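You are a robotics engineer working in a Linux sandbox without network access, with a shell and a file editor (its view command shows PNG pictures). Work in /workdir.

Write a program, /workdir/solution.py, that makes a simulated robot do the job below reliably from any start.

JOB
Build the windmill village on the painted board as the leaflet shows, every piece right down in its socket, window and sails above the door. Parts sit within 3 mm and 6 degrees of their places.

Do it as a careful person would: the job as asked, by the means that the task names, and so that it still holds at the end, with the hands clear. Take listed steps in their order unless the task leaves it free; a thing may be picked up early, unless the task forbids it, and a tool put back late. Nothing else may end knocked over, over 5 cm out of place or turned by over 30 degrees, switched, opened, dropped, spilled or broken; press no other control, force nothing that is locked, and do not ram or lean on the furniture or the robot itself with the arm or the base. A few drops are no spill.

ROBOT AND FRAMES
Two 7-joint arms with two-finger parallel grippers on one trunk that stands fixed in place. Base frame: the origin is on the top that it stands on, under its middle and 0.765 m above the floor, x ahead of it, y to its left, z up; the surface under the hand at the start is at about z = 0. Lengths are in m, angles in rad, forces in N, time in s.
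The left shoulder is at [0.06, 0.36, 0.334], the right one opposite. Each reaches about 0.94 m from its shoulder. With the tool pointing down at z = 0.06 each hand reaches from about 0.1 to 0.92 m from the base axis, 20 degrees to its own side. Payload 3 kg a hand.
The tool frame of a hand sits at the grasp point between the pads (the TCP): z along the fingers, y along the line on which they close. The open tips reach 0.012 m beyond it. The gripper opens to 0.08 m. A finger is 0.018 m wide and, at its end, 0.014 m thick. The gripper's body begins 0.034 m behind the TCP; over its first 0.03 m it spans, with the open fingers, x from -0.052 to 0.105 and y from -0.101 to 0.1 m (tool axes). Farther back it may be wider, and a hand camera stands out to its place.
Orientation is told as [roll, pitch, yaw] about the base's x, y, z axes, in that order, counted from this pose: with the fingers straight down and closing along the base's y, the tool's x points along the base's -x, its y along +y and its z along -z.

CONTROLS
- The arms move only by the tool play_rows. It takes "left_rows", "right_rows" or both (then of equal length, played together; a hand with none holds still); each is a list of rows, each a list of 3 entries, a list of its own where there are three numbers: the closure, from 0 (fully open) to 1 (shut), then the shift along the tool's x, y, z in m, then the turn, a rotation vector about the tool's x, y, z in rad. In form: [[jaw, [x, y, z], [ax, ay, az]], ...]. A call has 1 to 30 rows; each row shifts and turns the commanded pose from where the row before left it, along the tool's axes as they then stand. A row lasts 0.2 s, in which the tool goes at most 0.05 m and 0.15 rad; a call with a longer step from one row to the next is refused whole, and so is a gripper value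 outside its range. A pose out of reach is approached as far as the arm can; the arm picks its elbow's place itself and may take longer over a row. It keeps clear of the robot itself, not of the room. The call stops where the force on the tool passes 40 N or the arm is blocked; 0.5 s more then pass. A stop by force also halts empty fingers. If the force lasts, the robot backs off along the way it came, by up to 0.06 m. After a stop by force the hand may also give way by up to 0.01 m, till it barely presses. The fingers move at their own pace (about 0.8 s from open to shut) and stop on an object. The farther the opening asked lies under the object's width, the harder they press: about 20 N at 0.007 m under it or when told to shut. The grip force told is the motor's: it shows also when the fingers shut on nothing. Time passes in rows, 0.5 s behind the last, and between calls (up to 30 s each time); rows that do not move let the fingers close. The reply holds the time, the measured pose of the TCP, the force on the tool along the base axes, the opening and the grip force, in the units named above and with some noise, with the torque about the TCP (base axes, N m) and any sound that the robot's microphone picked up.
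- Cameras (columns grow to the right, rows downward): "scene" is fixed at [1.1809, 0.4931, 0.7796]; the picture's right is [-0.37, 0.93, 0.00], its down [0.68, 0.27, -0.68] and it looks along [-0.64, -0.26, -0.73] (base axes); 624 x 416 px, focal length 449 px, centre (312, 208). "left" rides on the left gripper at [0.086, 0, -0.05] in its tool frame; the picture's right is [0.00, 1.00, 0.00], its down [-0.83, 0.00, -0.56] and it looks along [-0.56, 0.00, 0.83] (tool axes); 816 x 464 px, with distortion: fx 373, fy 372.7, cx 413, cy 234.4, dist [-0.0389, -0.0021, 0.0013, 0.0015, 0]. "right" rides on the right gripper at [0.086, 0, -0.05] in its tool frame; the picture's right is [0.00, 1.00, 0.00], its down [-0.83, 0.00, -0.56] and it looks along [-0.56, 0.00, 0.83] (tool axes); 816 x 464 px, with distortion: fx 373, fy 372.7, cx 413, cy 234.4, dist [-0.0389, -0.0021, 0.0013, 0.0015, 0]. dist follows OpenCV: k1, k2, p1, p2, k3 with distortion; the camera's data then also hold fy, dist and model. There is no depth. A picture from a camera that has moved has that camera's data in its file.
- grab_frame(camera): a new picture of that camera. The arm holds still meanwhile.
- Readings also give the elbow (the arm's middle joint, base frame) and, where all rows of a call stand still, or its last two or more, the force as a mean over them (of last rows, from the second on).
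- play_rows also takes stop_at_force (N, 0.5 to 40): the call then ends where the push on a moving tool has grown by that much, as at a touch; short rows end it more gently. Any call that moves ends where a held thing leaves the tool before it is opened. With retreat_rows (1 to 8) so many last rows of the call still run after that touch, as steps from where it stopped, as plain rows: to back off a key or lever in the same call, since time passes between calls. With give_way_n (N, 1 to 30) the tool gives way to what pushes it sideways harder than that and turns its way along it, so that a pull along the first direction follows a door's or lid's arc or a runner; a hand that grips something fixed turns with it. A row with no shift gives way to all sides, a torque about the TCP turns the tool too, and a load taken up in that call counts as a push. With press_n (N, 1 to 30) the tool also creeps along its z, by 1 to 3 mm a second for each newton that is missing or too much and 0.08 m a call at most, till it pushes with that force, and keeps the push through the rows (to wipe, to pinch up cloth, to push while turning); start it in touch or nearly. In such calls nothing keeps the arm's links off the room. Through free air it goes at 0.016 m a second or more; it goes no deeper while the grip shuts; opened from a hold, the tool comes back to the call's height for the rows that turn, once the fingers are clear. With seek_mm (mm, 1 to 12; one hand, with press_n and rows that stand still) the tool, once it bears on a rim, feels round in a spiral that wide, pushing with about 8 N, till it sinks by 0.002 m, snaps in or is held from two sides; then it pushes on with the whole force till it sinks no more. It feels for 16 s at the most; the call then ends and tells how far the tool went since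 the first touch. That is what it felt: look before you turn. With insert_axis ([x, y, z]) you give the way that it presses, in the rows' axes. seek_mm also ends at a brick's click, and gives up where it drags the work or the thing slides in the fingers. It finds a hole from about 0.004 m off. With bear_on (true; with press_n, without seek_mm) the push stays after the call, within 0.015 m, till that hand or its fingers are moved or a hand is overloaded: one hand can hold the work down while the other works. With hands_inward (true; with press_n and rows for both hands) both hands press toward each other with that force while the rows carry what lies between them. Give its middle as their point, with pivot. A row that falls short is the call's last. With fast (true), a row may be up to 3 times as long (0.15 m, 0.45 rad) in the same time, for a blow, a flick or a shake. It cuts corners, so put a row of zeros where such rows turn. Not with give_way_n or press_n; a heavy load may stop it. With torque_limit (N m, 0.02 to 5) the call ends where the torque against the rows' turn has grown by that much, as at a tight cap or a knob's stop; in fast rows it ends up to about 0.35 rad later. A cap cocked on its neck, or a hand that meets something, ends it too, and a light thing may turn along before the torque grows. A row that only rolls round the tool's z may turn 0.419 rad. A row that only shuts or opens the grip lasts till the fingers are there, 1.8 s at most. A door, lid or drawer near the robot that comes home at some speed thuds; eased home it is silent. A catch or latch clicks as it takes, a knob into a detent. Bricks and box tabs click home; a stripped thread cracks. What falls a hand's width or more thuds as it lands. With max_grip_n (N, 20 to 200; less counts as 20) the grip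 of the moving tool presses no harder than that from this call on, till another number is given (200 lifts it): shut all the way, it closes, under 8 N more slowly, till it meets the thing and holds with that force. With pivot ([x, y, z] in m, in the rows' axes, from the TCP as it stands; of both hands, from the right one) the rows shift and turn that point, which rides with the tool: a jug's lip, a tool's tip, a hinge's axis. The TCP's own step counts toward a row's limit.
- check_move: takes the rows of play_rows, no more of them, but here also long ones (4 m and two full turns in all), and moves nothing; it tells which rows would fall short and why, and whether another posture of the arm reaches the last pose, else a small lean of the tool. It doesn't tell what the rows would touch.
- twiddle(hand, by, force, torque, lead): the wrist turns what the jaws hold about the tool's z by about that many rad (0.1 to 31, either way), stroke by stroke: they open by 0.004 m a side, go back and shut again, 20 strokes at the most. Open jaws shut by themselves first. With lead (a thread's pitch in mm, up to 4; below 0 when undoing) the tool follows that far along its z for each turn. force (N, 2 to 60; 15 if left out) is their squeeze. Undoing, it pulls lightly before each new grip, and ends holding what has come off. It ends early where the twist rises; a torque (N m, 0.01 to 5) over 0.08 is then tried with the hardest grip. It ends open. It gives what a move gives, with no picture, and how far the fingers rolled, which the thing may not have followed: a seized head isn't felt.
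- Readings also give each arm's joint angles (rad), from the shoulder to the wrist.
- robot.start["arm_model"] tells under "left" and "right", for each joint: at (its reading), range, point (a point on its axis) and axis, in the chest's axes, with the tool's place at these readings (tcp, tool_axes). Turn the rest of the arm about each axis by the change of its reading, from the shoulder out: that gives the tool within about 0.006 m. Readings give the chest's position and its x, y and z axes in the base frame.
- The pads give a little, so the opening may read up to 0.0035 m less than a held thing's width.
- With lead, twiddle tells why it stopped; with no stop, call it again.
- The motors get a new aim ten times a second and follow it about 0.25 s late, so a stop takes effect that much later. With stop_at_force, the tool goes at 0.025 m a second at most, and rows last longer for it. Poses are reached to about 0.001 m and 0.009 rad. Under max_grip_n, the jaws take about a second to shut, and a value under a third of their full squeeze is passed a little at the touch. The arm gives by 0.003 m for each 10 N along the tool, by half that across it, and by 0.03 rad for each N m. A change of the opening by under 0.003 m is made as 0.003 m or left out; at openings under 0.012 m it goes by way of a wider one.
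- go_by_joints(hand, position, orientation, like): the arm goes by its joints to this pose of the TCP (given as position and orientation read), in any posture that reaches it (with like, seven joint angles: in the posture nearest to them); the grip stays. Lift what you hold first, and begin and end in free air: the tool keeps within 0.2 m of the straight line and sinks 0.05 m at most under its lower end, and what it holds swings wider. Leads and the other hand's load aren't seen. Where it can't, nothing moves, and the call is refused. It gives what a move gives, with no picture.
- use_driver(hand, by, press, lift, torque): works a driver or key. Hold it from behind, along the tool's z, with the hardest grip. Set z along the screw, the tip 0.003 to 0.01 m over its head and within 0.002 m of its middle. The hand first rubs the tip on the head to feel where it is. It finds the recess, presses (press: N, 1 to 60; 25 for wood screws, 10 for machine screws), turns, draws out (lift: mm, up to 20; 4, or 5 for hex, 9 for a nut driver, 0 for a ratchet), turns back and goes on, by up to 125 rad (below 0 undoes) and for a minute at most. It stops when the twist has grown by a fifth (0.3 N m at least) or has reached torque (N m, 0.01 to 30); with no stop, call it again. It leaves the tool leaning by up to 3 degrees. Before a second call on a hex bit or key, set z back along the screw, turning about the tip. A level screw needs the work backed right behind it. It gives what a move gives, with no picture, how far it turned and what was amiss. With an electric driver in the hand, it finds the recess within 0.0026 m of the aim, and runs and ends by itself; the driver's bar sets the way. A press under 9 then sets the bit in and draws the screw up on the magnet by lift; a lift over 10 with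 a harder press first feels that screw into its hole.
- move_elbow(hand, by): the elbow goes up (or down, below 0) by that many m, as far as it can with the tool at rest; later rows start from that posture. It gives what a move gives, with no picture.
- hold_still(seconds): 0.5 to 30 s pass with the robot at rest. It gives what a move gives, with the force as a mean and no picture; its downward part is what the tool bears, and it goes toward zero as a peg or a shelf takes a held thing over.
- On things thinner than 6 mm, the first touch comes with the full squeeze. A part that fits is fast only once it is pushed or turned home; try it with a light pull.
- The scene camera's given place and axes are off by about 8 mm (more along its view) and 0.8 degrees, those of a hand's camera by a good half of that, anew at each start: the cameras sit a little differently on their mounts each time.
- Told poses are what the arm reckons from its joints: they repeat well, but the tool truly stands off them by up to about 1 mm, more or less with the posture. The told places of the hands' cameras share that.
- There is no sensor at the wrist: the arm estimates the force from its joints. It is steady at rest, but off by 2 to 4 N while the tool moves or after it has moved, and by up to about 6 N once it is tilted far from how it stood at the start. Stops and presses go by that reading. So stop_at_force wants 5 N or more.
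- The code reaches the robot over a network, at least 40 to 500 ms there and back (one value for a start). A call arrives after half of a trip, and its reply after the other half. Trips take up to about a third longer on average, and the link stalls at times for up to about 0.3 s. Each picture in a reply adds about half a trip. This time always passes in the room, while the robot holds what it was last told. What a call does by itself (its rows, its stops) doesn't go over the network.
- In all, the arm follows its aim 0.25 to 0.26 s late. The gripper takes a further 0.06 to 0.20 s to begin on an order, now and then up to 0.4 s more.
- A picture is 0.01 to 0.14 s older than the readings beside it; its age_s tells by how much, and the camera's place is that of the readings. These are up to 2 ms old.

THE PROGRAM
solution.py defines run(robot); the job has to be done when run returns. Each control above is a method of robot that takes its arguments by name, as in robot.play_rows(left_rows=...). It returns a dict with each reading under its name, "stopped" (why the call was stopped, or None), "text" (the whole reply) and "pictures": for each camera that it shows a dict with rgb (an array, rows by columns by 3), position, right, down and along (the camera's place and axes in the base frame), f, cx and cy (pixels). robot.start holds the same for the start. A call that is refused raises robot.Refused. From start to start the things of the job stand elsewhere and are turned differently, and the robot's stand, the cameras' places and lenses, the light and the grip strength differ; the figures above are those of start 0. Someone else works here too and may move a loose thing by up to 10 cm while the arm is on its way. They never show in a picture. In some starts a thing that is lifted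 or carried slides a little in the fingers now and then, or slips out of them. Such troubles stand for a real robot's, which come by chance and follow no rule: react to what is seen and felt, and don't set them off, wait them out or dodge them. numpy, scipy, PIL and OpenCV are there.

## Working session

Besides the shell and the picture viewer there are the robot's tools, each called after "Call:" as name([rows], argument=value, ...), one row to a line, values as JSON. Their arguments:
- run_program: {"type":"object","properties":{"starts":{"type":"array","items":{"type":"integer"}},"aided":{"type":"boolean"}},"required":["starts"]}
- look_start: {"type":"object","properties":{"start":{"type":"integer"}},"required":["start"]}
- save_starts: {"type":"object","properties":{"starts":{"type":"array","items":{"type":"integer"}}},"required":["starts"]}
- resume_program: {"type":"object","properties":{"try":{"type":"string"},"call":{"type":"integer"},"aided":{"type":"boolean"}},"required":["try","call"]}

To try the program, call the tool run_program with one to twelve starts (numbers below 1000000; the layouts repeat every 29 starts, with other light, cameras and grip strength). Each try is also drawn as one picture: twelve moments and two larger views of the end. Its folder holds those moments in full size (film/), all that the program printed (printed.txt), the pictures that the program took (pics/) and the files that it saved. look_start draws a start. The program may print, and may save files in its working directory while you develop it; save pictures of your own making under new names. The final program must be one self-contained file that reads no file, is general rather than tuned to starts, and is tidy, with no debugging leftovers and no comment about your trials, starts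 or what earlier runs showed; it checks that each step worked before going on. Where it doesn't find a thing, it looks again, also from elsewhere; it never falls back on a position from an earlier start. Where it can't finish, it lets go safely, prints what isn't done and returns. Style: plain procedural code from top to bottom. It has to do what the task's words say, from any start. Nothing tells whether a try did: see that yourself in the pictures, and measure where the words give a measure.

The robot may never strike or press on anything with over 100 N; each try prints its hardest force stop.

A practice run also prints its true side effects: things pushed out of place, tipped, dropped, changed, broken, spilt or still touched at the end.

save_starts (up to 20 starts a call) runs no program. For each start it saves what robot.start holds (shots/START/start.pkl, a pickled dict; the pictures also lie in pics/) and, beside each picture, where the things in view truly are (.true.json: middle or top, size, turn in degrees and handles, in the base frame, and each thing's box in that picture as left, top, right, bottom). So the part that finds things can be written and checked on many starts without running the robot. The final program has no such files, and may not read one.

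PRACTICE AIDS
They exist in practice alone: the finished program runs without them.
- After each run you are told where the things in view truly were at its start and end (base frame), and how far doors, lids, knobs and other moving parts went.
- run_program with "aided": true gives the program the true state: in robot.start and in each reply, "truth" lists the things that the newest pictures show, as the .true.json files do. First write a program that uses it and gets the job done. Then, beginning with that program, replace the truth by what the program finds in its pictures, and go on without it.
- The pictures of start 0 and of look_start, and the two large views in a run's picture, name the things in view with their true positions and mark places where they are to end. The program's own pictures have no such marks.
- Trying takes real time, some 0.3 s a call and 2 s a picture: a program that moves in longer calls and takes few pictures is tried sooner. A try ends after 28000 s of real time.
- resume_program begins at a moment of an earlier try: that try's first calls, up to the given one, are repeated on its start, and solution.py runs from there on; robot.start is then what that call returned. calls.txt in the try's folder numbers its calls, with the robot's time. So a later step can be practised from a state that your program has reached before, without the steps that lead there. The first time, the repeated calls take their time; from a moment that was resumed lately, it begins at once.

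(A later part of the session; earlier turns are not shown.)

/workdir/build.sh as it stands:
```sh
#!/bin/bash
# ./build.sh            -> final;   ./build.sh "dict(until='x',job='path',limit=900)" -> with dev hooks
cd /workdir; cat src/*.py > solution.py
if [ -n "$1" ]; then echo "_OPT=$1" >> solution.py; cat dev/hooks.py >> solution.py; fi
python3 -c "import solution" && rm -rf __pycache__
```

Call:
run_program(starts=[130024,657326,788297,212919,684244,409744,512554,496185])

```text
start 130024: the program ran to its end; ended at 2522 s after 1607 calls; force stops 0; side effects: none; picture: runs/049_start130024/film.png
truly, at the start (base frame, m): painted village board middle [0.554, 0.181, 0.01], turned -180.0 degrees; mill tower foot middle [0.752, 0.396, 0.038], turned 153.0 degrees; mill tower top middle [0.854, 0.43, 0.033], turned 158.0 degrees; well roof middle [0.656, 0.405, 0.036], turned 91.0 degrees; mill roof middle [0.755, 0.269, 0.034], turned -120.0 degrees; sail cross middle [0.35, 0.332, 0.03], turned -178.0 degrees; tall cypress middle [0.366, 0.213, 0.07], turned -175.0 degrees; stone well middle [0.841, 0.324, 0.024], turned 137.0 degrees; stone bridge middle [0.219, 0.346, 0.023], turned -164.0 degrees; little olive tree middle [0.245, 0.208, 0.041], turned 106.0 degrees; clay donkey middle [0.418, 0.403, 0.019], turned 46.0 degrees; short cypress middle [0.844, 0.264, 0.02], turned 40.0 degrees; windmill leaflet middle [0.515, -0.065, 0.133], turned 177.0 degrees; village piece tray middle [0.314, 0.328, 0.014], turned 174.0 degrees
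truly, at the end (base frame, m): painted village board middle [0.554, 0.18, 0.01], turned -179.0 degrees; mill tower foot middle [0.599, 0.145, 0.04], turned -179.0 degrees; mill tower top middle [0.599, 0.14, 0.087], turned -179.0 degrees; well roof middle [0.636, 0.229, 0.046], turned -179.0 degrees; mill roof middle [0.599, 0.143, 0.13], turned -177.0 degrees; sail cross middle [0.598, 0.173, 0.133], turned 100.0 degrees; tall cypress middle [0.532, 0.113, 0.073], turned 78.0 degrees; stone well middle [0.636, 0.229, 0.026], turned 46.0 degrees; stone bridge middle [0.494, 0.225, 0.026], turned -179.0 degrees; little olive tree middle [0.459, 0.13, 0.044], turned -35.0 degrees; clay donkey middle [0.561, 0.231, 0.039], turned 180.0 degrees; short cypress middle [0.657, 0.115, 0.053], turned -36.0 degrees
The village is built.

start 657326: the program ran to its end; ended at 1626 s after 1191 calls; force stops 0; side effects: none; picture: runs/049_start657326/film.png
truly, at the start (base frame, m): painted village board middle [0.55, 0.2, 0.01], turned -177.0 degrees; mill tower foot middle [0.801, 0.434, 0.038], turned 72.0 degrees; mill tower top middle [0.638, 0.423, 0.025], turned 99.0 degrees; well roof middle [0.85, 0.285, 0.023], turned -128.0 degrees; mill roof middle [0.767, 0.319, 0.034], turned -123.0 degrees; sail cross middle [0.317, 0.326, 0.03], turned 179.0 degrees; tall cypress middle [0.35, 0.208, 0.071], turned 179.0 degrees; stone well middle [0.871, 0.358, 0.024], turned 14.0 degrees; stone bridge middle [0.143, 0.457, 0.016], turned 103.0 degrees; little olive tree middle [0.361, 0.134, 0.034], turned -16.0 degrees; clay donkey middle [0.353, 0.419, 0.037], turned 1.0 degrees; short cypress middle [0.872, 0.214, 0.051], turned 82.0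 degrees; windmill leaflet middle [0.519, -0.061, 0.133], turned -178.0 degrees; village piece tray middle [0.282, 0.319, 0.014], turned 179.0 degrees; flower bunch middle [0.926, -0.019, 0.254], turned 90.0 degrees
truly, at the end (base frame, m): painted village board middle [0.55, 0.2, 0.01], turned -177.0 degrees; mill tower foot middle [0.597, 0.166, 0.04], turned -177.0 degrees; mill tower top middle [0.598, 0.161, 0.087], turned -178.0 degrees; well roof middle [0.631, 0.251, 0.046], turned 3.0 degrees; mill roof middle [0.598, 0.164, 0.13], turned -177.0 degrees; sail cross middle [0.596, 0.195, 0.133], turned 89.0 degrees; tall cypress middle [0.532, 0.131, 0.073], turned 75.0 degrees; stone well middle [0.632, 0.251, 0.026], turned -13.0 degrees; stone bridge middle [0.49, 0.242, 0.026], turned -177.0 degrees; little olive tree middle [0.457, 0.146, 0.044], turned 52.0 degrees; clay donkey middle [0.555, 0.25, 0.039], turned -177.0 degrees; short cypress middle [0.656, 0.138, 0.053], turned -46.0 degrees
truly, parts that move: giftbox right inner wall turns from 90 (shut) to 0 (open) degrees: 0 at the start, 0 to 0 on the way, 0 at the end
The village is built.

start 788297: the program ran to its end; ended at 1294 s after 1059 calls; force stops 0; side effects: none; picture: runs/049_start788297/film.png
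truly, at the start (base frame, m): painted village board middle [0.549, 0.183, 0.01], turned 180.0 degrees; mill tower foot middle [0.751, 0.388, 0.038], turned 37.0 degrees; mill tower top middle [0.871, 0.401, 0.033], turned 129.0 degrees; well roof middle [0.81, 0.227, 0.026], turned 163.0 degrees; mill roof middle [0.619, 0.443, 0.026], turned 8.0 degrees; sail cross middle [0.317, 0.326, 0.03], turned 179.0 degrees; tall cypress middle [0.35, 0.208, 0.071], turned 179.0 degrees; stone well middle [0.844, 0.329, 0.024], turned -16.0 degrees; stone bridge middle [0.174, 0.409, 0.02], turned 18.0 degrees; little olive tree middle [0.265, 0.16, 0.034], turned -90.0 degrees; clay donkey middle [0.209, 0.326, 0.037], turned 83.0 degrees; short cypress middle [0.639, 0.33, 0.012], turned 39.0 degrees; windmill leaflet middle [0.527, -0.036, 0.133], turned 179.0 degrees; village piece tray middle [0.282, 0.319, 0.014], turned 179.0 degrees; flower bunch middle [0.926, -0.019, 0.254], turned 90.0 degrees
truly, at the end (base frame, m): painted village board middle [0.549, 0.183, 0.01], turned 180.0 degrees; mill tower foot middle [0.594, 0.148, 0.04], turned 180.0 degrees; mill tower top middle [0.595, 0.142, 0.087], turned 180.0 degrees; well roof middle [0.633, 0.23, 0.046], turned 0.0 degrees; mill roof middle [0.595, 0.145, 0.13], turned -180.0 degrees; sail cross middle [0.595, 0.177, 0.133], turned 95.0 degrees; tall cypress middle [0.527, 0.115, 0.073], turned 94.0 degrees; stone well middle [0.633, 0.231, 0.026], turned -43.0 degrees; stone bridge middle [0.491, 0.228, 0.026], turned -180.0 degrees; little olive tree middle [0.454, 0.133, 0.044], turned -80.0 degrees; clay donkey middle [0.556, 0.233, 0.039], turned 179.0 degrees; short cypress middle [0.652, 0.117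, 0.053], turned -38.0 degrees
The village is built.

start 212919: the program ran to its end; ended at 1640 s after 1170 calls; force stops 0; side effects: none; picture: runs/049_start212919/film.png
truly, at the start (base frame, m): painted village board middle [0.549, 0.183, 0.01], turned -180.0 degrees; mill tower foot middle [0.756, 0.405, 0.038], turned -146.0 degrees; mill tower top middle [0.864, 0.401, 0.033], turned 129.0 degrees; well roof middle [0.871, 0.2, 0.027], turned 145.0 degrees; mill roof middle [0.754, 0.305, 0.034], turned -121.0 degrees; sail cross middle [0.343, 0.304, 0.03], turned -89.0 degrees; tall cypress middle [0.35, 0.208, 0.071], turned 179.0 degrees; stone well middle [0.846, 0.281, 0.024], turned -60.0 degrees; stone bridge middle [0.244, 0.473, 0.02], turned -125.0 degrees; little olive tree middle [0.198, 0.182, 0.042], turned 178.0 degrees; clay donkey middle [0.186, 0.365, 0.037], turned -92.0 degrees; short cypress middle [0.67, 0.364, 0.013], turned 60.0 degrees; windmill leaflet middle [0.527, -0.073, 0.133], turned 172.0 degrees; flower bunch middle [0.926, -0.019, 0.254], turned 90.0 degrees; village piece tray middle [0.282, 0.319, 0.014], turned 179.0 degrees
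truly, at the end (base frame, m): painted village board middle [0.549, 0.183, 0.01], turned -180.0 degrees; mill tower foot middle [0.595, 0.148, 0.04], turned -180.0 degrees; mill tower top middle [0.594, 0.143, 0.087], turned 180.0 degrees; well roof middle [0.631, 0.23, 0.046], turned 0.0 degrees; mill roof middle [0.594, 0.146, 0.13], turned -180.0 degrees; sail cross middle [0.594, 0.177, 0.133], turned 180.0 degrees; tall cypress middle [0.527, 0.115, 0.073], turned 17.0 degrees; stone well middle [0.632, 0.231, 0.026], turned -102.0 degrees; stone bridge middle [0.491, 0.228, 0.026], turned 0.0 degrees; little olive tree middle [0.454, 0.133, 0.044], turned 96.0 degrees; clay donkey middle [0.557, 0.233, 0.039], turned -180.0 degrees; short cypress middle [0.652, 0.118, 0.053], turned -20.0 degrees
The village is built.

start 684244: the program ran to its end; ended at 1331 s after 1072 calls; force stops 0; side effects: none; picture: runs/049_start684244/film.png
truly, at the start (base frame, m): painted village board middle [0.549, 0.183, 0.01], turned 180.0 degrees; mill tower foot middle [0.753, 0.395, 0.038], turned 25.0 degrees; mill tower top middle [0.648, 0.416, 0.025], turned 0.0 degrees; well roof middle [0.787, 0.282, 0.023], turned 97.0 degrees; mill roof middle [0.858, 0.396, 0.034], turned 128.0 degrees; sail cross middle [0.317, 0.326, 0.03], turned 179.0 degrees; tall cypress middle [0.35, 0.208, 0.071], turned 179.0 degrees; stone well middle [0.857, 0.306, 0.024], turned 179.0 degrees; stone bridge middle [0.163, 0.29, 0.02], turned -164.0 degrees; little olive tree middle [0.243, 0.133, 0.034], turned 115.0 degrees; clay donkey middle [0.205, 0.432, 0.037], turned -90.0 degrees; short cypress middle [0.647, 0.312, 0.012], turned 28.0 degrees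; village piece tray middle [0.282, 0.319, 0.014], turned 179.0 degrees; windmill leaflet middle [0.543, -0.052, 0.133], turned 177.0 degrees; flower bunch middle [0.926, -0.019, 0.254], turned 90.0 degrees
truly, at the end (base frame, m): painted village board middle [0.549, 0.183, 0.01], turned 180.0 degrees; mill tower foot middle [0.594, 0.148, 0.04], turned -180.0 degrees; mill tower top middle [0.595, 0.142, 0.087], turned 180.0 degrees; well roof middle [0.632, 0.231, 0.046], turned 0.0 degrees; mill roof middle [0.595, 0.145, 0.13], turned 179.0 degrees; sail cross middle [0.596, 0.176, 0.133], turned 102.0 degrees; tall cypress middle [0.527, 0.115, 0.073], turned 26.0 degrees; stone well middle [0.632, 0.231, 0.026], turned 86.0 degrees; stone bridge middle [0.492, 0.228, 0.026], turned 0.0 degrees; little olive tree middle [0.454, 0.133, 0.044], turned 131.0 degrees; clay donkey middle [0.556, 0.232, 0.039], turned 180.0 degrees; short cypress middle [0.652, 0.117, 0.053], turned -147.0 degrees
truly, parts that move: giftbox right inner wall turns from 90 (shut) to 0 (open) degrees: 0 at the start, 0 to 0 on the way, 0 at the end
The village is built.

start 409744: the program ran to its end; ended at 1490 s after 1076 calls; force stops 0; side effects: none; picture: runs/049_start409744/film.png
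truly, at the start (base frame, m): painted village board middle [0.549, 0.183, 0.01], turned -180.0 degrees; mill tower foot middle [0.631, 0.403, 0.03], turned -59.0 degrees; mill tower top middle [0.875, 0.41, 0.033], turned 126.0 degrees; well roof middle [0.879, 0.269, 0.039], turned -69.0 degrees; mill roof middle [0.772, 0.376, 0.034], turned -145.0 degrees; sail cross middle [0.317, 0.326, 0.03], turned 179.0 degrees; tall cypress middle [0.35, 0.208, 0.071], turned 179.0 degrees; stone well middle [0.749, 0.298, 0.024], turned 56.0 degrees; stone bridge middle [0.213, 0.363, 0.024], turned 101.0 degrees; little olive tree middle [0.22, 0.127, 0.034], turned -176.0 degrees; clay donkey middle [0.34, 0.437, 0.037], turned 164.0 degrees; short cypress middle [0.811, 0.294, 0.02], turned -43.0 degrees; windmill leaflet middle [0.553, -0.073, 0.133], turned -180.0 degrees; village piece tray middle [0.282, 0.319, 0.014], turned 179.0 degrees; flower bunch middle [0.926, -0.019, 0.254], turned 90.0 degrees
truly, at the end (base frame, m): painted village board middle [0.549, 0.183, 0.01], turned -180.0 degrees; mill tower foot middle [0.594, 0.148, 0.04], turned -180.0 degrees; mill tower top middle [0.595, 0.142, 0.087], turned -180.0 degrees; well roof middle [0.632, 0.232, 0.046], turned 0.0 degrees; mill roof middle [0.594, 0.145, 0.13], turned -178.0 degrees; sail cross middle [0.594, 0.176, 0.133], turned 93.0 degrees; tall cypress middle [0.527, 0.115, 0.073], turned 35.0 degrees; stone well middle [0.632, 0.231, 0.026], turned 116.0 degrees; stone bridge middle [0.491, 0.228, 0.026], turned -180.0 degrees; little olive tree middle [0.454, 0.133, 0.044], turned 109.0 degrees; clay donkey middle [0.556, 0.233, 0.039], turned 180.0 degrees; short cypress middle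 [0.652, 0.117, 0.053], turned -27.0 degrees
The village is built.

start 512554: the program ran to its end; ended at 2209 s after 1339 calls; force stops 0; side effects: none; picture: runs/049_start512554/film.png
truly, at the start (base frame, m): painted village board middle [0.556, 0.203, 0.01], turned 180.0 degrees; mill tower foot middle [0.66, 0.437, 0.03], turned 118.0 degrees; mill tower top middle [0.864, 0.401, 0.033], turned 129.0 degrees; well roof middle [0.654, 0.342, 0.036], turned -157.0 degrees; mill roof middle [0.765, 0.367, 0.034], turned -155.0 degrees; sail cross middle [0.307, 0.327, 0.03], turned 179.0 degrees; tall cypress middle [0.341, 0.209, 0.071], turned 179.0 degrees; stone well middle [0.849, 0.323, 0.024], turned -61.0 degrees; stone bridge middle [0.194, 0.268, 0.024], turned -97.0 degrees; little olive tree middle [0.229, 0.113, 0.034], turned -154.0 degrees; clay donkey middle [0.183, 0.341, 0.037], turned -69.0 degrees; short cypress middle [0.87, 0.259, 0.02], turned 37.0 degrees; flower bunch middle [0.926, -0.019, 0.254], turned 90.0 degrees; windmill leaflet middle [0.525, -0.056, 0.133], turned -179.0 degrees; village piece tray middle [0.272, 0.319, 0.014], turned 179.0 degrees; flower jug middle [0.946, -0.001, 0.101], turned 40.0 degrees
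truly, at the end (base frame, m): painted village board middle [0.556, 0.203, 0.01], turned 180.0 degrees; mill tower foot middle [0.601, 0.167, 0.04], turned 180.0 degrees; mill tower top middle [0.601, 0.162, 0.087], turned 180.0 degrees; well roof middle [0.64, 0.251, 0.046], turned 180.0 degrees; mill roof middle [0.601, 0.165, 0.13], turned 179.0 degrees; sail cross middle [0.601, 0.196, 0.133], turned 79.0 degrees; tall cypress middle [0.534, 0.135, 0.073], turned 70.0 degrees; stone well middle [0.639, 0.25, 0.026], turned 163.0 degrees; stone bridge middle [0.498, 0.247, 0.026], turned 180.0 degrees; little olive tree middle [0.461, 0.153, 0.044], turned -131.0 degrees; clay donkey middle [0.563, 0.253, 0.039], turned 179.0 degrees; short cypress middle [0.659, 0.137, 0.053], turned -37.0 degrees
The village is built.

start 496185: the program ran to its end; ended at 1389 s after 1006 calls; force stops 0; side effects: none; picture: runs/049_start496185/film.png
truly, at the start (base frame, m): painted village board middle [0.549, 0.183, 0.01], turned 180.0 degrees; mill tower foot middle [0.63, 0.409, 0.03], turned -79.0 degrees; mill tower top middle [0.865, 0.283, 0.033], turned 26.0 degrees; well roof middle [0.797, 0.188, 0.028], turned 9.0 degrees; mill roof middle [0.822, 0.379, 0.034], turned -95.0 degrees; sail cross middle [0.305, 0.336, 0.03], turned 175.0 degrees; tall cypress middle [0.331, 0.216, 0.071], turned 175.0 degrees; stone well middle [0.615, 0.326, 0.016], turned 34.0 degrees; stone bridge middle [0.196, 0.382, 0.024], turned -83.0 degrees; clay donkey middle [0.335, 0.446, 0.037], turned 160.0 degrees; short cypress middle [0.75, 0.277, 0.02], turned -32.0 degrees; windmill leaflet middle [0.522, -0.039, 0.133], turned -179.0 degrees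; village piece tray middle [0.27, 0.331, 0.014], turned 175.0 degrees; village piece tray middle [0.822, 0.307, 0.012], turned 179.0 degrees; flower bunch middle [0.926, -0.019, 0.254], turned 90.0 degrees
truly, at the end (base frame, m): painted village board middle [0.549, 0.183, 0.01], turned 180.0 degrees; mill tower foot middle [0.594, 0.148, 0.04], turned 180.0 degrees; mill tower top middle [0.594, 0.143, 0.087], turned 180.0 degrees; well roof middle [0.632, 0.231, 0.046], turned 0.0 degrees; mill roof middle [0.593, 0.146, 0.13], turned -179.0 degrees; sail cross middle [0.593, 0.177, 0.133], turned -1.0 degrees; tall cypress middle [0.527, 0.115, 0.073], turned 47.0 degrees; stone well middle [0.633, 0.231, 0.026], turned 127.0 degrees; stone bridge middle [0.491, 0.228, 0.026], turned 0.0 degrees; little olive tree middle [0.454, 0.133, 0.044], turned -126.0 degrees; clay donkey middle [0.556, 0.233, 0.039], turned -180.0 degrees; short cypress middle [0.652, 0.117, 0.053], turned -44.0 degrees
The village is built.
```

```bash
cd /workdir && cd dev && python3 lg.py 049 | sed 's/ASTRAY@[0-9]*//g' | cut -c1-220; cd ..; grep -E "SOUND|STOP" runs/049*/log.txt | cut -c1-170 | head
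```

```text
# 049_start130024 2786 c1578 e
   c78 tower foot: scan9 scan3 seat t
   c446 tall cypress: seat t seat
   c543 short cypress: rest seat t seat rest seat t seat
   c805 olive tree: rest t NOLOOK@844 scan3 seat t
   c1002 stone well: NOLOOK@1013 scan3 seat  STOP@1081 TRAVEL FAILED@1081 INSERT FAILED@1081 scan3 seat t
   c1173 well roof: seat t seat
   c1267 stone bridge: rest REFUSED@1288 t seat boardF*5 t boardF*4
   c1413 donkey: rest seat
# 049_start212919 1942 c1148 e
   c381 tall cypress: seat t 
   c433 short cypress: seat t SHORT@511
   c690 well roof: rest seat t
   c794 stone bridge: seat 
   c857 donkey: rest seat
# 049_start409744 1821 c1054 e
   c484 short cypress: seat boardF t boardF*4
   c543 olive tree: seat t*3
   c752 well roof: rest seat t seat
   c875 stone bridge: seat REFUSED@904 
# 049_start496185 1745 c985 en
   c702 well roof: rest seat t
   c783 stone bridge: seat REFUSED@805*3
# 049_start512554 2425 c1307 e
   c304 tower top: seat STOP@328 TRAVEL FAILED@328 INSERT FAILED@328 scan3 seat t
   c531 short cypress: rest seat t
   c874 stone bridge: rest t seat
   c957 donkey: rest app(0,7) seat
# 049_start657326 1960 c1171 e
   c605 stone well: seat t PICK FAILED@618 seat t
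   c658 well roof: NOLOOK@670 scan3 seat t
   c934 sail cross(2): 
   c949 well roof(2): seat*4
   c1068 stone bridge(2): 
   c1132 sail cross(2): 
# 049_start684244 1714 c1049 e
   c683 well roof: rest seat t
   c772 stone bridge: rest app(0,1) seat
   c864 donkey: rest t seat
# 049_start788297 1697 c1039 e
   c285 tower top: NOLOOK@297 scan3 seat t
   c598 olive tree:  TRAVEL FAILED@602  seat t
   c835 stone bridge: rest t seat
runs/049_start130024/log.txt:2018 c1081    STOP go_by_joints stopped (left hand): the held thing left the tool; the commanded pose is now the measured one [840.9 301.8  7
runs/049_start512554/log.txt: 710 c328    STOP go_by_joints stopped (left hand): the held thing left the tool; the commanded pose is now the measured one [863.1 401.1 130
```

```bash
cd /workdir && s(){ echo "--- $1"; awk -v a="== $2" 'index($0,a)&&!d{f=1;d=1;next} /== /{f=0} f' runs/049_start$1/log.txt | sed 's/^ *[0-9]* //; s/  */ /g' | cut -c1-190; }; s 212919 "short cypress"; s 657326 "stone well"; s 788297 "olive tree"; s 130024 "short cypress"; s 130024 "stone bridge"; s 512554 "tower top"
```

```text
--- 212919
c439 look l short cypress True 0.83 2 mid [670.7 364.7 13.5] tilt 86 
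c439 plan l short cypress w 26 at [ 5. -1.3 43. ] tilts 27 60
c486 touch [1.4 0.6 1.1]
c491 held True skin d 1.4 -0.8 -0.9 0.4 -2.9 0.4 w 25.2
c508 held True skin d -2.1 0.3 0.3 -1.4 -0.8 0.4 w 25.2
c508 release at -3.4 -1.7 0.1 -5.9 0.3 -135.3
c511 SHORT 3.5 2.3 8.4 1.4 -4.3 0.5 
c519 look l short cypress True 0.82 2 mid [652.7 118. 53.8] tilt 0 err 0.0 0.5 0.6
--- 657326
c611 look l stone well True 0.89 2 mid [871. 358.4 24.5] tilt 0 
c611 plan l stone well w 34 at [ 0. 0. 28.] tilts 30 30
c617 touch [871.5 358.8 52.9]
c618 PICK FAILED fit 0.88 grip None
c624 look l stone well True 0.90 2 mid [871. 358.4 24.2] tilt 0 
c624 plan l stone well w 34 at [ 0. 0. 28.] tilts 30 30
c646 touch [-0.6 -0.5 -0.2]
c648 release at -0.5 -0.5 -0.2 0.1 0.0 -59.8
c658 look l stone well True 0.90 2 mid [631.9 251.2 26.2] tilt 0 err 0.6 -0.3 0.2
--- 788297
c599 ASTRAY [0.09, 0.16, -0.09, 2.06, 0.85, 1.18, 0.38] [1.08, 0.02, -0.49, 2.72, 0.35, 0.84, 1.75] [0.7, 0.02, -0.1, 2.72, 0.34, 0.83, 1.77]
c602 TRAVEL FAILED
c602 ASTRAY [0.7, 0.02, -0.1, 2.72, 0.34, 0.84, 1.76] [0.01, 0.02, 0.57, 2.72, 0.34, 0.84, 0.31] [0.66, 0.02, -0.07, 2.72, 0.35, 0.84, 0.3]
c606 look l olive tree True 0.78 2 mid [265. 160.3 33.9] tilt 0 
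c606 plan l olive tree w 49 at [ 0. 0. 51.] tilts 15 15
c627 touch [-0.4 -0.2 -0.1]
c637 release at 0.1 0.4 0.7 0.1 -0.2 164.9
c647 look l olive tree True 0.78 2 mid [454.3 132.3 44.2] tilt 1 err 0.1 0.0 0.5
--- 130024
c551 look l short cypress True 0.83 2 mid [844.1 264.5 21.2] tilt 95 
c551 plan l rest [492.9 372.4] t98 w 26 at [ 7.9 -2.1 37.8] tilts 10 8
c581 look l short cypress True 0.85 2 mid [493.2 330.4 12.9] tilt 95 
c581 plan l short cypress w 25 at [ 7.9 -2.1 52.2] tilts 20 75
c600 held True 0.64 0.80 d 0.7 -0.3 -1.3 2.0 -2.1 0.6 w 23.7
c623 touch [-0.7 0.2 1.7]
c633 release at -0.2 0.0 3.2 -0.7 0.1 -120.3
c644 look l short cypress True 0.83 2 mid [655.6 119.9 54.1] tilt 7 err 0.1 0.8 5.8
c644 plan l short cypress STANDUP w 25 at [ 5.2 -3. 56. ] tilts 46 45
c659 release at 0.0 0.2 0.9 -0.2 0.0 -120.0
c671 look l short cypress True 0.84 2 mid [661.7 111.8 53.9] tilt 8 err 0.1 0.8 7.9
c671 plan l rest [455.7 309.2] t90 w 25 at [ 7.1 -1.9 54.2] tilts 60 30
c703 look l short cypress True 0.84 2 mid [492.3 331.9 12.7] tilt 95 
c703 plan l short cypress w 25 at [ 7.6 -2. 53.3] tilts 28 67
c743 touch [ 0.1 -0.5 -1.4]
c766 held True skin d -1.6 1.6 0.2 -0.3 2.1 -1.2 w 24.0
c766 release at 1.4 -0.2 0.5 2.3 0.2 -119.4
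c776 look l short cypress True 0.81 2 mid [655.4 122.2 54.2] tilt 9 err 0.1 0.9 8.2
c776 plan l short cypress STANDUP w 25 at [ 5.2 -3. 56. ] tilts 47 45
c793 release at 0.2 0.6 1.4 -0.2 -0.1 -119.8
c805 look l short cypress True 0.83 2 mid [657.9 115.8 54.3] tilt 0 err 0.0 0.6 0.9
--- 130024
c1274 look l stone bridge True 0.76 2 mid [219.7 345.7 23.1] tilt 90 
c1274 plan l rest [546.7 410.8] t90 w 12 at [ 0.4 9. 25. ] tilts 14 8
c1288 REFUSED go_by_joints it found no way there; nothing [0.45, 0.29, -0.55, 2.78, -2.64, -0.39, -0.32] [0.17, 0.05, -0.24, 2.28, -1.26, 0.36, -0.83]
c1293 held True 0.58 0.76 d 1.0 0.1 5.8 0.6 -1.3 1.3 w 9.9
c1295 touch [571.2 410.3 28.5]
c1303 look l stone bridge True 0.74 2 mid [562.7 410.1 12.4] tilt 90 
c1303 plan l stone bridge w 60 at [-0. 6. 25.] tilts 45 45
c1325 board False 0.0 -0.0 0.0 -0.0 0.0 -0.0
c1330 board False 0.0 -0.0 0.0 -0.0 0.0 -0.0
c1333 held True 0.55 0.67 d -4.0 -0.0 -3.8 1.5 -2.2 1.6 w 59.4
c1340 board False 0.0 -0.0 0.0 -0.0 0.0 -0.0
c1340 held True 0.57 0.69 d 2.7 0.1 3.4 -1.4 5.7 -1.3 w 59.4
c1347 board False 0.0 -0.0 0.0 -0.0 0.0 -0.0
c1353 board False 0.0 -0.0 0.0 -0.0 0.0 -0.0
c1354 touch [-0. 0.1 3.8]
c1356 held True 0.49 0.76 d -1.7 -0.0 -0.9 0.1 -14.9 0.0 w 59.4
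c1364 held True 0.52 0.70 d 3.5 0.2 0.7 -0.3 11.8 -0.2 w 59.4
c1371 board False 0.0 0.0 0.0 -0.0 0.0 -0.0
c1377 board False 0.0 0.0 0.0 -0.0 0.0 -0.0
c1380 board False 0.0 0.0 0.0 -0.0 0.0 -0.0
c1383 held True 0.61 0.69 d -2.5 -0.2 -5.4 1.5 -3.7 3.2 w 59.4
c1388 board False 0.0 0.0 0.0 -0.0 0.0 -0.0
c1388 held True 0.54 0.64 d 4.0 0.6 5.7 -1.5 -0.8 -3.0 w 59.4
c1402 release at -0.4 0.4 2.0 0.5 1.2 179.6
c1413 look l stone bridge True 0.78 2 mid [494.3 225.4 27.1] tilt 0 err 1.1 0.8 0.2
--- 512554
c311 look l tower top True 0.83 2 mid [864.1 401.2 33. ] tilt 0 
c311 plan l tower top w 53 at [ 0. 0. 39.] tilts 7 7
c328 STOP go_by_joints stopped (left hand): the held thing left the tool; the commanded pose is now the measured one [863.1 401.1 130.9]
c328 TRAVEL FAILED
c328 INSERT FAILED
c376 recognise 3 scans; missing []
c383 look l tower top True 0.82 2 mid [865.5 398.8 32.9] tilt 0 
c383 plan l tower top w 53 at [ 0. 0. 39.] tilts 7 7
c417 touch [0.4 0.9 0.5]
c419 release at 0.2 -0.0 0.5 -0.5 0.6 0.1
c428 look l tower top True 0.80 2 mid [601.2 163. 87.1] tilt 0 err 0.6 0.2 0.7
```

```bash
cd /workdir && rm -rf runs/049*/pics && ./build.sh && cp solution.py dev/final_v2.py && md5sum solution.py && wc -l solution.py && awk 'length>120' solution.py | wc -l && diff dev/final_v1.py solution.py | grep '^>' ; python3 - <<'E'
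import ast,re,collections
s=open('/workdir/solution.py').read();t=ast.parse(s)
used=collections.Counter(n.id for n in ast.walk(t) if isinstance(n,ast.Name) and isinstance(n.ctx,ast.Load))
top=[n.name for n in t.body if isinstance(n,ast.FunctionDef)]+[x.id for n in t.body if isinstance(n,ast.Assign) for g in n.targets for x in ast.walk(g) if isinstance(x,ast.Name)]+[a.asname or a.name for n in t.body if isinstance(n,(ast.Import,ast.ImportFrom)) for a in n.names]
print('unused:',[n for n in top if not used[n]],'twice:',[n for n,c in collections.Counter(top).items() if c>1])
E
grep -n -i -E "open\(|pickle|imwrite|truth|debug|layout|print\(|todo|_OPT" solution.py; head -20 solution.py
```

```text
791b81e752ef492bba97fc580bc74fb7  solution.py
2474 solution.py
0
> SHAKY = 6  # from this cost on, a pinch serves only to lay a piece elsewhere
>     """Pinches (points, closing direction, width, cost) all round a piece, from (heights, width, cost)."""
>     return [(np.outer(z, Z), turns(2, a * DEG) @ X, width, cost) for z, width, cost in rings for a in range(0, 180, 15)]
>     askew = [(middle, across, width / np.cos(skew) + 20 * np.tan(skew), cost + SHAKY * skew / 0.26, twist)
>     shape["askew"] = abs(shape["grasps"] - shape["grips"]).max((1, 2)) > 0.01
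>                               round_pinches((35, 26, 1), (52, 26, 0), (72, 25, 0.2), (92, 21, 0.5),
>                                             (4, 8, SHAKY), (106, 19, SHAKY + 2))),
>                                round_pinches((28, 26, 1), (40, 26, 0), (50, 25, 0.1), ((55, 65), 23, 1.5),
>                                              (4, 8, SHAKY), (68, 22, SHAKY + 2))),
>     def errors(x, scale):
>         off = misses(x).ravel() / scale
>         return np.r_[scale * np.sign(off) * np.sqrt(np.log1p(off ** 2)), 0.3 * x]
> 
>         x = least_squares(errors, x, args=(scale,)).x
>     """The cost of each grasp on a piece as it lies, with the scanned heights round it taken as lower by a slack."""
>     shape, T = job["kit"][name], job["poses"][name]
>     room = surroundings(dict(job, clutter=job["clutter"] - slack * Z), name)
>     chosen = clears_piece(shape, Z, np.flatnonzero(np.isfinite(at_pick) & (shape["costs"] < SHAKY)))
>     for slack in (0, 2.5 * MM, 5 * MM):
>     for before in held["seen"] if shape["ragged"] else ():
>         followed = follow_skin(shape, *before, view, sliding)
>         if followed is not None:
>             held.update(pose=inv(view["tool"]) @ followed, seen=held["seen"][:2] + [(followed, view)])
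>             return True
>         if max(1.5 * MM, width - (20 if shape["askew"][grasp] else 6) * MM) < gripped < width + 6 * MM:
>                            "seen": [(T, view)]}
>     for again in (False, True, True):
>         if not see_held(job, view) or not (follow_board(job, view) or again or find_board(job, hand)):
>     see_held(job, snap(job, hand), shape["askew"][plan["grasp"]])
unused: ['run'] twice: []
2468:        print("Can't go on:", trouble)
2474:    print("Not done: " + ", ".join(undone) if undone else "The village is built.")
"""Builds the windmill village: finds the pieces with the hand cameras and sets them in the leaflet's order."""
import itertools
from contextlib import suppress

import cv2
import numpy as np
from scipy.ndimage import label
from scipy.optimize import least_squares
from scipy.spatial import ConvexHull, cKDTree
from scipy.spatial.transform import Rotation

MM = 0.001
DEG = np.pi / 180
HANDS = ("left", "right")
X, Y, Z = np.eye(3)
inv = np.linalg.inv
norm = np.linalg.norm


# ---------------------------------------------------------------- poses (4 x 4 matrices)
```

Call:
run_program(starts=[617700,974617,97311,88065,527332,296262,399055,828036])

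```text
start 617700: the program ran to its end; ended at 1255 s after 1033 calls; force stops 0; side effects: none; picture: runs/050_start617700/film.png
truly, at the start (base frame, m): painted village board middle [0.549, 0.183, 0.01], turned 180.0 degrees; mill tower foot middle [0.751, 0.413, 0.038], turned -145.0 degrees; mill tower top middle [0.858, 0.391, 0.033], turned 109.0 degrees; well roof middle [0.849, 0.201, 0.028], turned -55.0 degrees; mill roof middle [0.757, 0.299, 0.034], turned -5.0 degrees; sail cross middle [0.262, 0.318, 0.03], turned -16.0 degrees; tall cypress middle [0.35, 0.208, 0.071], turned 179.0 degrees; stone well middle [0.632, 0.34, 0.016], turned 175.0 degrees; stone bridge middle [0.205, 0.47, 0.02], turned 46.0 degrees; little olive tree middle [0.365, 0.124, 0.034], turned 153.0 degrees; clay donkey middle [0.34, 0.437, 0.037], turned 164.0 degrees; short cypress middle [0.861, 0.3, 0.02], turned -61.0 degrees; windmill leaflet middle [0.522, -0.073, 0.133], turned 168.0 degrees; village piece tray middle [0.282, 0.319, 0.014], turned 179.0 degrees; flower bunch middle [0.926, -0.019, 0.254], turned 90.0 degrees
truly, at the end (base frame, m): painted village board middle [0.549, 0.183, 0.01], turned 180.0 degrees; mill tower foot middle [0.594, 0.148, 0.04], turned -180.0 degrees; mill tower top middle [0.595, 0.142, 0.087], turned -180.0 degrees; well roof middle [0.632, 0.229, 0.046], turned 0.0 degrees; mill roof middle [0.595, 0.145, 0.13], turned -179.0 degrees; sail cross middle [0.594, 0.176, 0.133], turned -106.0 degrees; tall cypress middle [0.527, 0.115, 0.073], turned 57.0 degrees; stone well middle [0.632, 0.231, 0.026], turned -95.0 degrees; stone bridge middle [0.491, 0.228, 0.026], turned 0.0 degrees; little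 olive tree middle [0.454, 0.133, 0.044], turned -131.0 degrees; clay donkey middle [0.557, 0.233, 0.039], turned -180.0 degrees; short cypress middle [0.652, 0.117, 0.053], turned -43.0 degrees
The village is built.

start 974617: the program ran to its end; ended at 1479 s after 1137 calls; force stops 0; side effects: none; picture: runs/050_start974617/film.png
truly, at the start (base frame, m): painted village board middle [0.549, 0.183, 0.01], turned 180.0 degrees; mill tower foot middle [0.756, 0.404, 0.038], turned -146.0 degrees; mill tower top middle [0.873, 0.383, 0.033], turned -37.0 degrees; well roof middle [0.796, 0.209, 0.027], turned 118.0 degrees; mill roof middle [0.754, 0.305, 0.034], turned -121.0 degrees; sail cross middle [0.256, 0.318, 0.03], turned 97.0 degrees; tall cypress middle [0.35, 0.208, 0.071], turned 179.0 degrees; stone well middle [0.62, 0.365, 0.016], turned -13.0 degrees; stone bridge middle [0.239, 0.43, 0.024], turned -166.0 degrees; little olive tree middle [0.271, 0.163, 0.034], turned -15.0 degrees; clay donkey middle [0.371, 0.306, 0.037], turned -111.0 degrees; short cypress middle [0.85, 0.216, 0.051], turned 179.0 degrees; windmill leaflet middle [0.53, -0.07, 0.133], turned 174.0 degrees; village piece tray middle [0.282, 0.319, 0.014], turned 179.0 degrees; village piece tray middle [0.822, 0.307, 0.012], turned 179.0 degrees; flower bunch middle [0.926, -0.019, 0.254], turned 90.0 degrees
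truly, at the end (base frame, m): painted village board middle [0.549, 0.183, 0.01], turned 180.0 degrees; mill tower foot middle [0.594, 0.147, 0.04], turned -180.0 degrees; mill tower top middle [0.594, 0.142, 0.087], turned -180.0 degrees; well roof middle [0.632, 0.23, 0.046], turned 0.0 degrees; mill roof middle [0.594, 0.145, 0.13], turned -180.0 degrees; sail cross middle [0.594, 0.176, 0.133], turned 0.0 degrees; tall cypress middle [0.527, 0.115, 0.073], turned 125.0 degrees; stone well middle [0.631, 0.231, 0.026], turned 2.0 degrees; stone bridge middle [0.491, 0.228, 0.026], turned 0.0 degrees; little olive tree middle [0.454, 0.133, 0.044], turned -27.0 degrees; clay donkey middle [0.556, 0.233, 0.039], turned 179.0 degrees; short cypress middle [0.652, 0.117, 0.053], turned 85.0 degrees
The village is built.

start 97311: the program ran to its end; ended at 1465 s after 1035 calls; force stops 0; side effects: none; picture: runs/050_start97311/film.png
truly, at the start (base frame, m): painted village board middle [0.549, 0.183, 0.01], turned -180.0 degrees; mill tower foot middle [0.627, 0.389, 0.03], turned 149.0 degrees; mill tower top middle [0.73, 0.428, 0.033], turned -102.0 degrees; well roof middle [0.732, 0.348, 0.023], turned 66.0 degrees; mill roof middle [0.871, 0.4, 0.034], turned -21.0 degrees; sail cross middle [0.316, 0.332, 0.03], turned 180.0 degrees; tall cypress middle [0.35, 0.214, 0.071], turned 180.0 degrees; stone well middle [0.767, 0.27, 0.024], turned -136.0 degrees; stone bridge middle [0.199, 0.375, 0.024], turned -51.0 degrees; little olive tree middle [0.19, 0.206, 0.042], turned 161.0 degrees; clay donkey middle [0.338, 0.443, 0.037], turned 165.0 degrees; short cypress middle [0.855, 0.267, 0.02], turned -86.0 degrees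; windmill leaflet middle [0.555, -0.059, 0.133], turned 179.0 degrees; village piece tray middle [0.281, 0.325, 0.014], turned 180.0 degrees; flower bunch middle [0.926, -0.019, 0.254], turned 90.0 degrees; flower jug middle [0.946, -0.001, 0.101], turned 40.0 degrees
truly, at the end (base frame, m): painted village board middle [0.549, 0.183, 0.01], turned -180.0 degrees; mill tower foot middle [0.594, 0.148, 0.04], turned -180.0 degrees; mill tower top middle [0.594, 0.143, 0.087], turned 180.0 degrees; well roof middle [0.631, 0.232, 0.046], turned 0.0 degrees; mill roof middle [0.595, 0.146, 0.13], turned 179.0 degrees; sail cross middle [0.595, 0.177, 0.133], turned 88.0 degrees; tall cypress middle [0.527, 0.115, 0.073], turned 64.0 degrees; stone well middle [0.632, 0.231, 0.026], turned -126.0 degrees; stone bridge middle [0.491, 0.228, 0.026], turned 0.0 degrees; little olive tree middle [0.454, 0.134, 0.044], turned 76.0 degrees; clay donkey middle [0.556, 0.233, 0.039], turned -180.0 degrees; short cypress middle [0.652, 0.117, 0.053], turned -52.0 degrees
The village is built.

start 88065: the program ran to its end; ended at 1421 s after 1119 calls; force stops 0; side effects: none; picture: runs/050_start88065/film.png
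truly, at the start (base frame, m): painted village board middle [0.549, 0.183, 0.01], turned -180.0 degrees; mill tower foot middle [0.629, 0.424, 0.03], turned -52.0 degrees; mill tower top middle [0.865, 0.401, 0.033], turned 130.0 degrees; well roof middle [0.768, 0.435, 0.022], turned 111.0 degrees; mill roof middle [0.765, 0.339, 0.034], turned 153.0 degrees; sail cross middle [0.317, 0.326, 0.03], turned 179.0 degrees; tall cypress middle [0.35, 0.208, 0.071], turned 179.0 degrees; stone well middle [0.626, 0.323, 0.016], turned -71.0 degrees; stone bridge middle [0.203, 0.399, 0.024], turned -1.0 degrees; little olive tree middle [0.311, 0.109, 0.034], turned -171.0 degrees; clay donkey middle [0.289, 0.439, 0.037], turned -3.0 degrees; short cypress middle [0.867, 0.309, 0.02], turned -122.0 degrees; windmill leaflet middle [0.551, -0.055, 0.133], turned -178.0 degrees; village piece tray middle [0.282, 0.319, 0.014], turned 179.0 degrees; flower bunch middle [0.926, -0.019, 0.254], turned 90.0 degrees; flower jug middle [0.946, -0.001, 0.101], turned 40.0 degrees
truly, at the end (base frame, m): painted village board middle [0.549, 0.183, 0.01], turned -180.0 degrees; mill tower foot middle [0.594, 0.148, 0.04], turned -180.0 degrees; mill tower top middle [0.594, 0.142, 0.087], turned -180.0 degrees; well roof middle [0.632, 0.231, 0.046], turned 0.0 degrees; mill roof middle [0.595, 0.145, 0.13], turned -180.0 degrees; sail cross middle [0.594, 0.177, 0.133], turned 95.0 degrees; tall cypress middle [0.526, 0.115, 0.073], turned 87.0 degrees; stone well middle [0.632, 0.231, 0.026], turned 1.0 degrees; stone bridge middle [0.491, 0.228, 0.026], turned 180.0 degrees; little olive tree middle [0.454, 0.133, 0.044], turned -93.0 degrees; clay donkey middle [0.557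, 0.233, 0.039], turned -180.0 degrees; short cypress middle [0.652, 0.118, 0.053], turned -39.0 degrees
The village is built.

start 527332: the program ran to its end; ended at 1838 s after 1157 calls; force stops 0; side effects: none; picture: runs/050_start527332/film.png
truly, at the start (base frame, m): painted village board middle [0.549, 0.198, 0.01], turned 178.0 degrees; mill tower foot middle [0.759, 0.409, 0.038], turned -147.0 degrees; mill tower top middle [0.63, 0.38, 0.025], turned 158.0 degrees; well roof middle [0.761, 0.223, 0.046], turned 178.0 degrees; mill roof middle [0.793, 0.282, 0.034], turned -94.0 degrees; sail cross middle [0.317, 0.326, 0.03], turned 179.0 degrees; tall cypress middle [0.35, 0.208, 0.071], turned 179.0 degrees; stone well middle [0.842, 0.374, 0.024], turned 138.0 degrees; stone bridge middle [0.193, 0.297, 0.024], turned -116.0 degrees; little olive tree middle [0.221, 0.159, 0.034], turned 55.0 degrees; clay donkey middle [0.331, 0.439, 0.037], turned -20.0 degrees; short cypress middle [0.849, 0.43, 0.02], turned -51.0 degrees; windmill leaflet middle [0.536, -0.084, 0.133], turned 165.0 degrees; village piece tray middle [0.282, 0.319, 0.014], turned 179.0 degrees; flower bunch middle [0.926, -0.019, 0.254], turned 90.0 degrees
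truly, at the end (base frame, m): painted village board middle [0.549, 0.198, 0.01], turned 178.0 degrees; mill tower foot middle [0.594, 0.162, 0.04], turned 179.0 degrees; mill tower top middle [0.594, 0.157, 0.087], turned 178.0 degrees; well roof middle [0.634, 0.244, 0.046], turned 178.0 degrees; mill roof middle [0.594, 0.16, 0.13], turned 176.0 degrees; sail cross middle [0.596, 0.19, 0.133], turned 90.0 degrees; tall cypress middle [0.525, 0.131, 0.073], turned 32.0 degrees; stone well middle [0.633, 0.244, 0.026], turned 1.0 degrees; stone bridge middle [0.492, 0.245, 0.026], turned -2.0 degrees; little olive tree middle [0.453, 0.151, 0.044], turned -56.0 degrees; clay donkey middle [0.558, 0.249, 0.039], turned 179.0 degrees; short cypress middle [0.651, 0.13, 0.053], turned 160.0 degrees
The village is built.

start 296262: the program ran to its end; ended at 1371 s after 1080 calls; force stops 0; side effects: none; picture: runs/050_start296262/film.png
truly, at the start (base frame, m): painted village board middle [0.549, 0.183, 0.01], turned -180.0 degrees; mill tower foot middle [0.756, 0.405, 0.038], turned -146.0 degrees; mill tower top middle [0.864, 0.401, 0.033], turned 129.0 degrees; well roof middle [0.663, 0.438, 0.036], turned 44.0 degrees; mill roof middle [0.75, 0.277, 0.034], turned 91.0 degrees; sail cross middle [0.317, 0.326, 0.03], turned 179.0 degrees; tall cypress middle [0.35, 0.208, 0.071], turned 179.0 degrees; stone well middle [0.857, 0.307, 0.024], turned 179.0 degrees; stone bridge middle [0.199, 0.417, 0.024], turned -65.0 degrees; little olive tree middle [0.262, 0.116, 0.034], turned 53.0 degrees; clay donkey middle [0.34, 0.437, 0.037], turned 164.0 degrees; short cypress middle [0.843, 0.183, 0.02], turned -72.0 degrees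; windmill leaflet middle [0.537, -0.058, 0.133], turned 176.0 degrees; village piece tray middle [0.282, 0.319, 0.014], turned 179.0 degrees
truly, at the end (base frame, m): painted village board middle [0.549, 0.183, 0.01], turned -180.0 degrees; mill tower foot middle [0.595, 0.148, 0.04], turned 180.0 degrees; mill tower top middle [0.595, 0.142, 0.087], turned -180.0 degrees; well roof middle [0.632, 0.231, 0.046], turned 0.0 degrees; mill roof middle [0.595, 0.145, 0.13], turned 179.0 degrees; sail cross middle [0.595, 0.176, 0.133], turned 79.0 degrees; tall cypress middle [0.527, 0.115, 0.073], turned 94.0 degrees; stone well middle [0.632, 0.232, 0.026], turned 109.0 degrees; stone bridge middle [0.491, 0.228, 0.026], turned 0.0 degrees; little olive tree middle [0.454, 0.133, 0.044], turned 38.0 degrees; clay donkey middle [0.556, 0.233, 0.039], turned -180.0 degrees; short cypress middle [0.652, 0.117, 0.053], turned -48.0 degrees
The village is built.

start 399055: the program ran to its end; ended at 1733 s after 1351 calls; force stops 0; side effects: none; picture: runs/050_start399055/film.png
truly, at the start (base frame, m): painted village board middle [0.549, 0.183, 0.01], turned -180.0 degrees; mill tower foot middle [0.609, 0.417, 0.03], turned -44.0 degrees; mill tower top middle [0.631, 0.323, 0.025], turned 90.0 degrees; well roof middle [0.784, 0.25, 0.029], turned 101.0 degrees; mill roof middle [0.797, 0.429, 0.034], turned -124.0 degrees; sail cross middle [0.317, 0.326, 0.03], turned 179.0 degrees; tall cypress middle [0.35, 0.208, 0.071], turned 179.0 degrees; stone well middle [0.872, 0.279, 0.024], turned 34.0 degrees; stone bridge middle [0.187, 0.431, 0.024], turned 83.0 degrees; little olive tree middle [0.379, 0.151, 0.034], turned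 -161.0 degrees; clay donkey middle [0.198, 0.296, 0.037], turned 2.0 degrees; short cypress middle [0.688, 0.39, 0.019], turned 88.0 degrees; windmill leaflet middle [0.545, -0.061, 0.133], turned 176.0 degrees; flower bunch middle [0.926, -0.019, 0.254], turned 90.0 degrees; flower jug middle [0.946, -0.001, 0.101], turned 40.0 degrees; village piece tray middle [0.822, 0.307, 0.012], turned 179.0 degrees
truly, at the end (base frame, m): painted village board middle [0.549, 0.183, 0.01], turned -180.0 degrees; mill tower foot middle [0.594, 0.148, 0.04], turned -180.0 degrees; mill tower top middle [0.595, 0.143, 0.087], turned 180.0 degrees; well roof middle [0.632, 0.231, 0.046], turned 0.0 degrees; mill roof middle [0.595, 0.147, 0.13], turned -180.0 degrees; sail cross middle [0.594, 0.178, 0.133], turned 118.0 degrees; tall cypress middle [0.527, 0.115, 0.073], turned -88.0 degrees; stone well middle [0.633, 0.231, 0.026], turned -38.0 degrees; stone bridge middle [0.491, 0.228, 0.026], turned 179.0 degrees; little olive tree middle [0.454, 0.134, 0.044], turned -125.0 degrees; clay donkey middle [0.557, 0.233, 0.039], turned -180.0 degrees; short cypress middle [0.652, 0.118, 0.053], turned -53.0 degrees
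The village is built.

start 828036: the program ran to its end; ended at 1478 s after 1060 calls; force stops 0; side effects: none; picture: runs/050_start828036/film.png
truly, at the start (base frame, m): painted village board middle [0.549, 0.183, 0.01], turned -180.0 degrees; mill tower foot middle [0.615, 0.407, 0.03], turned -6.0 degrees; mill tower top middle [0.86, 0.415, 0.033], turned 130.0 degrees; well roof middle [0.773, 0.406, 0.023], turned 173.0 degrees; mill roof middle [0.737, 0.3, 0.034], turned -173.0 degrees; sail cross middle [0.317, 0.326, 0.03], turned 179.0 degrees; tall cypress middle [0.35, 0.208, 0.071], turned 179.0 degrees; stone well middle [0.844, 0.32, 0.024], turned -150.0 degrees; stone bridge middle [0.204, 0.281, 0.024], turned 25.0 degrees; little olive tree middle [0.209, 0.196, 0.042], turned -31.0 degrees; clay donkey middle [0.34, 0.437, 0.037], turned 164.0 degrees; short cypress middle [0.812, 0.216, 0.02], turned 139.0 degrees; windmill leaflet middle [0.525, -0.057, 0.133], turned 176.0 degrees; village piece tray middle [0.282, 0.319, 0.014], turned 179.0 degrees; flower bunch middle [0.926, -0.019, 0.254], turned 90.0 degrees; flower jug middle [0.946, -0.001, 0.101], turned 40.0 degrees
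truly, at the end (base frame, m): painted village board middle [0.549, 0.183, 0.01], turned -180.0 degrees; mill tower foot middle [0.594, 0.148, 0.04], turned -180.0 degrees; mill tower top middle [0.594, 0.142, 0.087], turned 180.0 degrees; well roof middle [0.632, 0.232, 0.046], turned 0.0 degrees; mill roof middle [0.594, 0.145, 0.13], turned 180.0 degrees; sail cross middle [0.594, 0.176, 0.133], turned 60.0 degrees; tall cypress middle [0.527, 0.115, 0.073], turned 94.0 degrees; stone well middle [0.632, 0.231, 0.026], turned 74.0 degrees; stone bridge middle [0.491, 0.228, 0.026], turned 180.0 degrees; little olive tree middle [0.454, 0.133, 0.044], turned -98.0 degrees; clay donkey middle [0.556, 0.233, 0.039], turned -180.0 degrees; short cypress middle [0.652, 0.118, 0.053], turned -40.0 degrees
The village is built.
```

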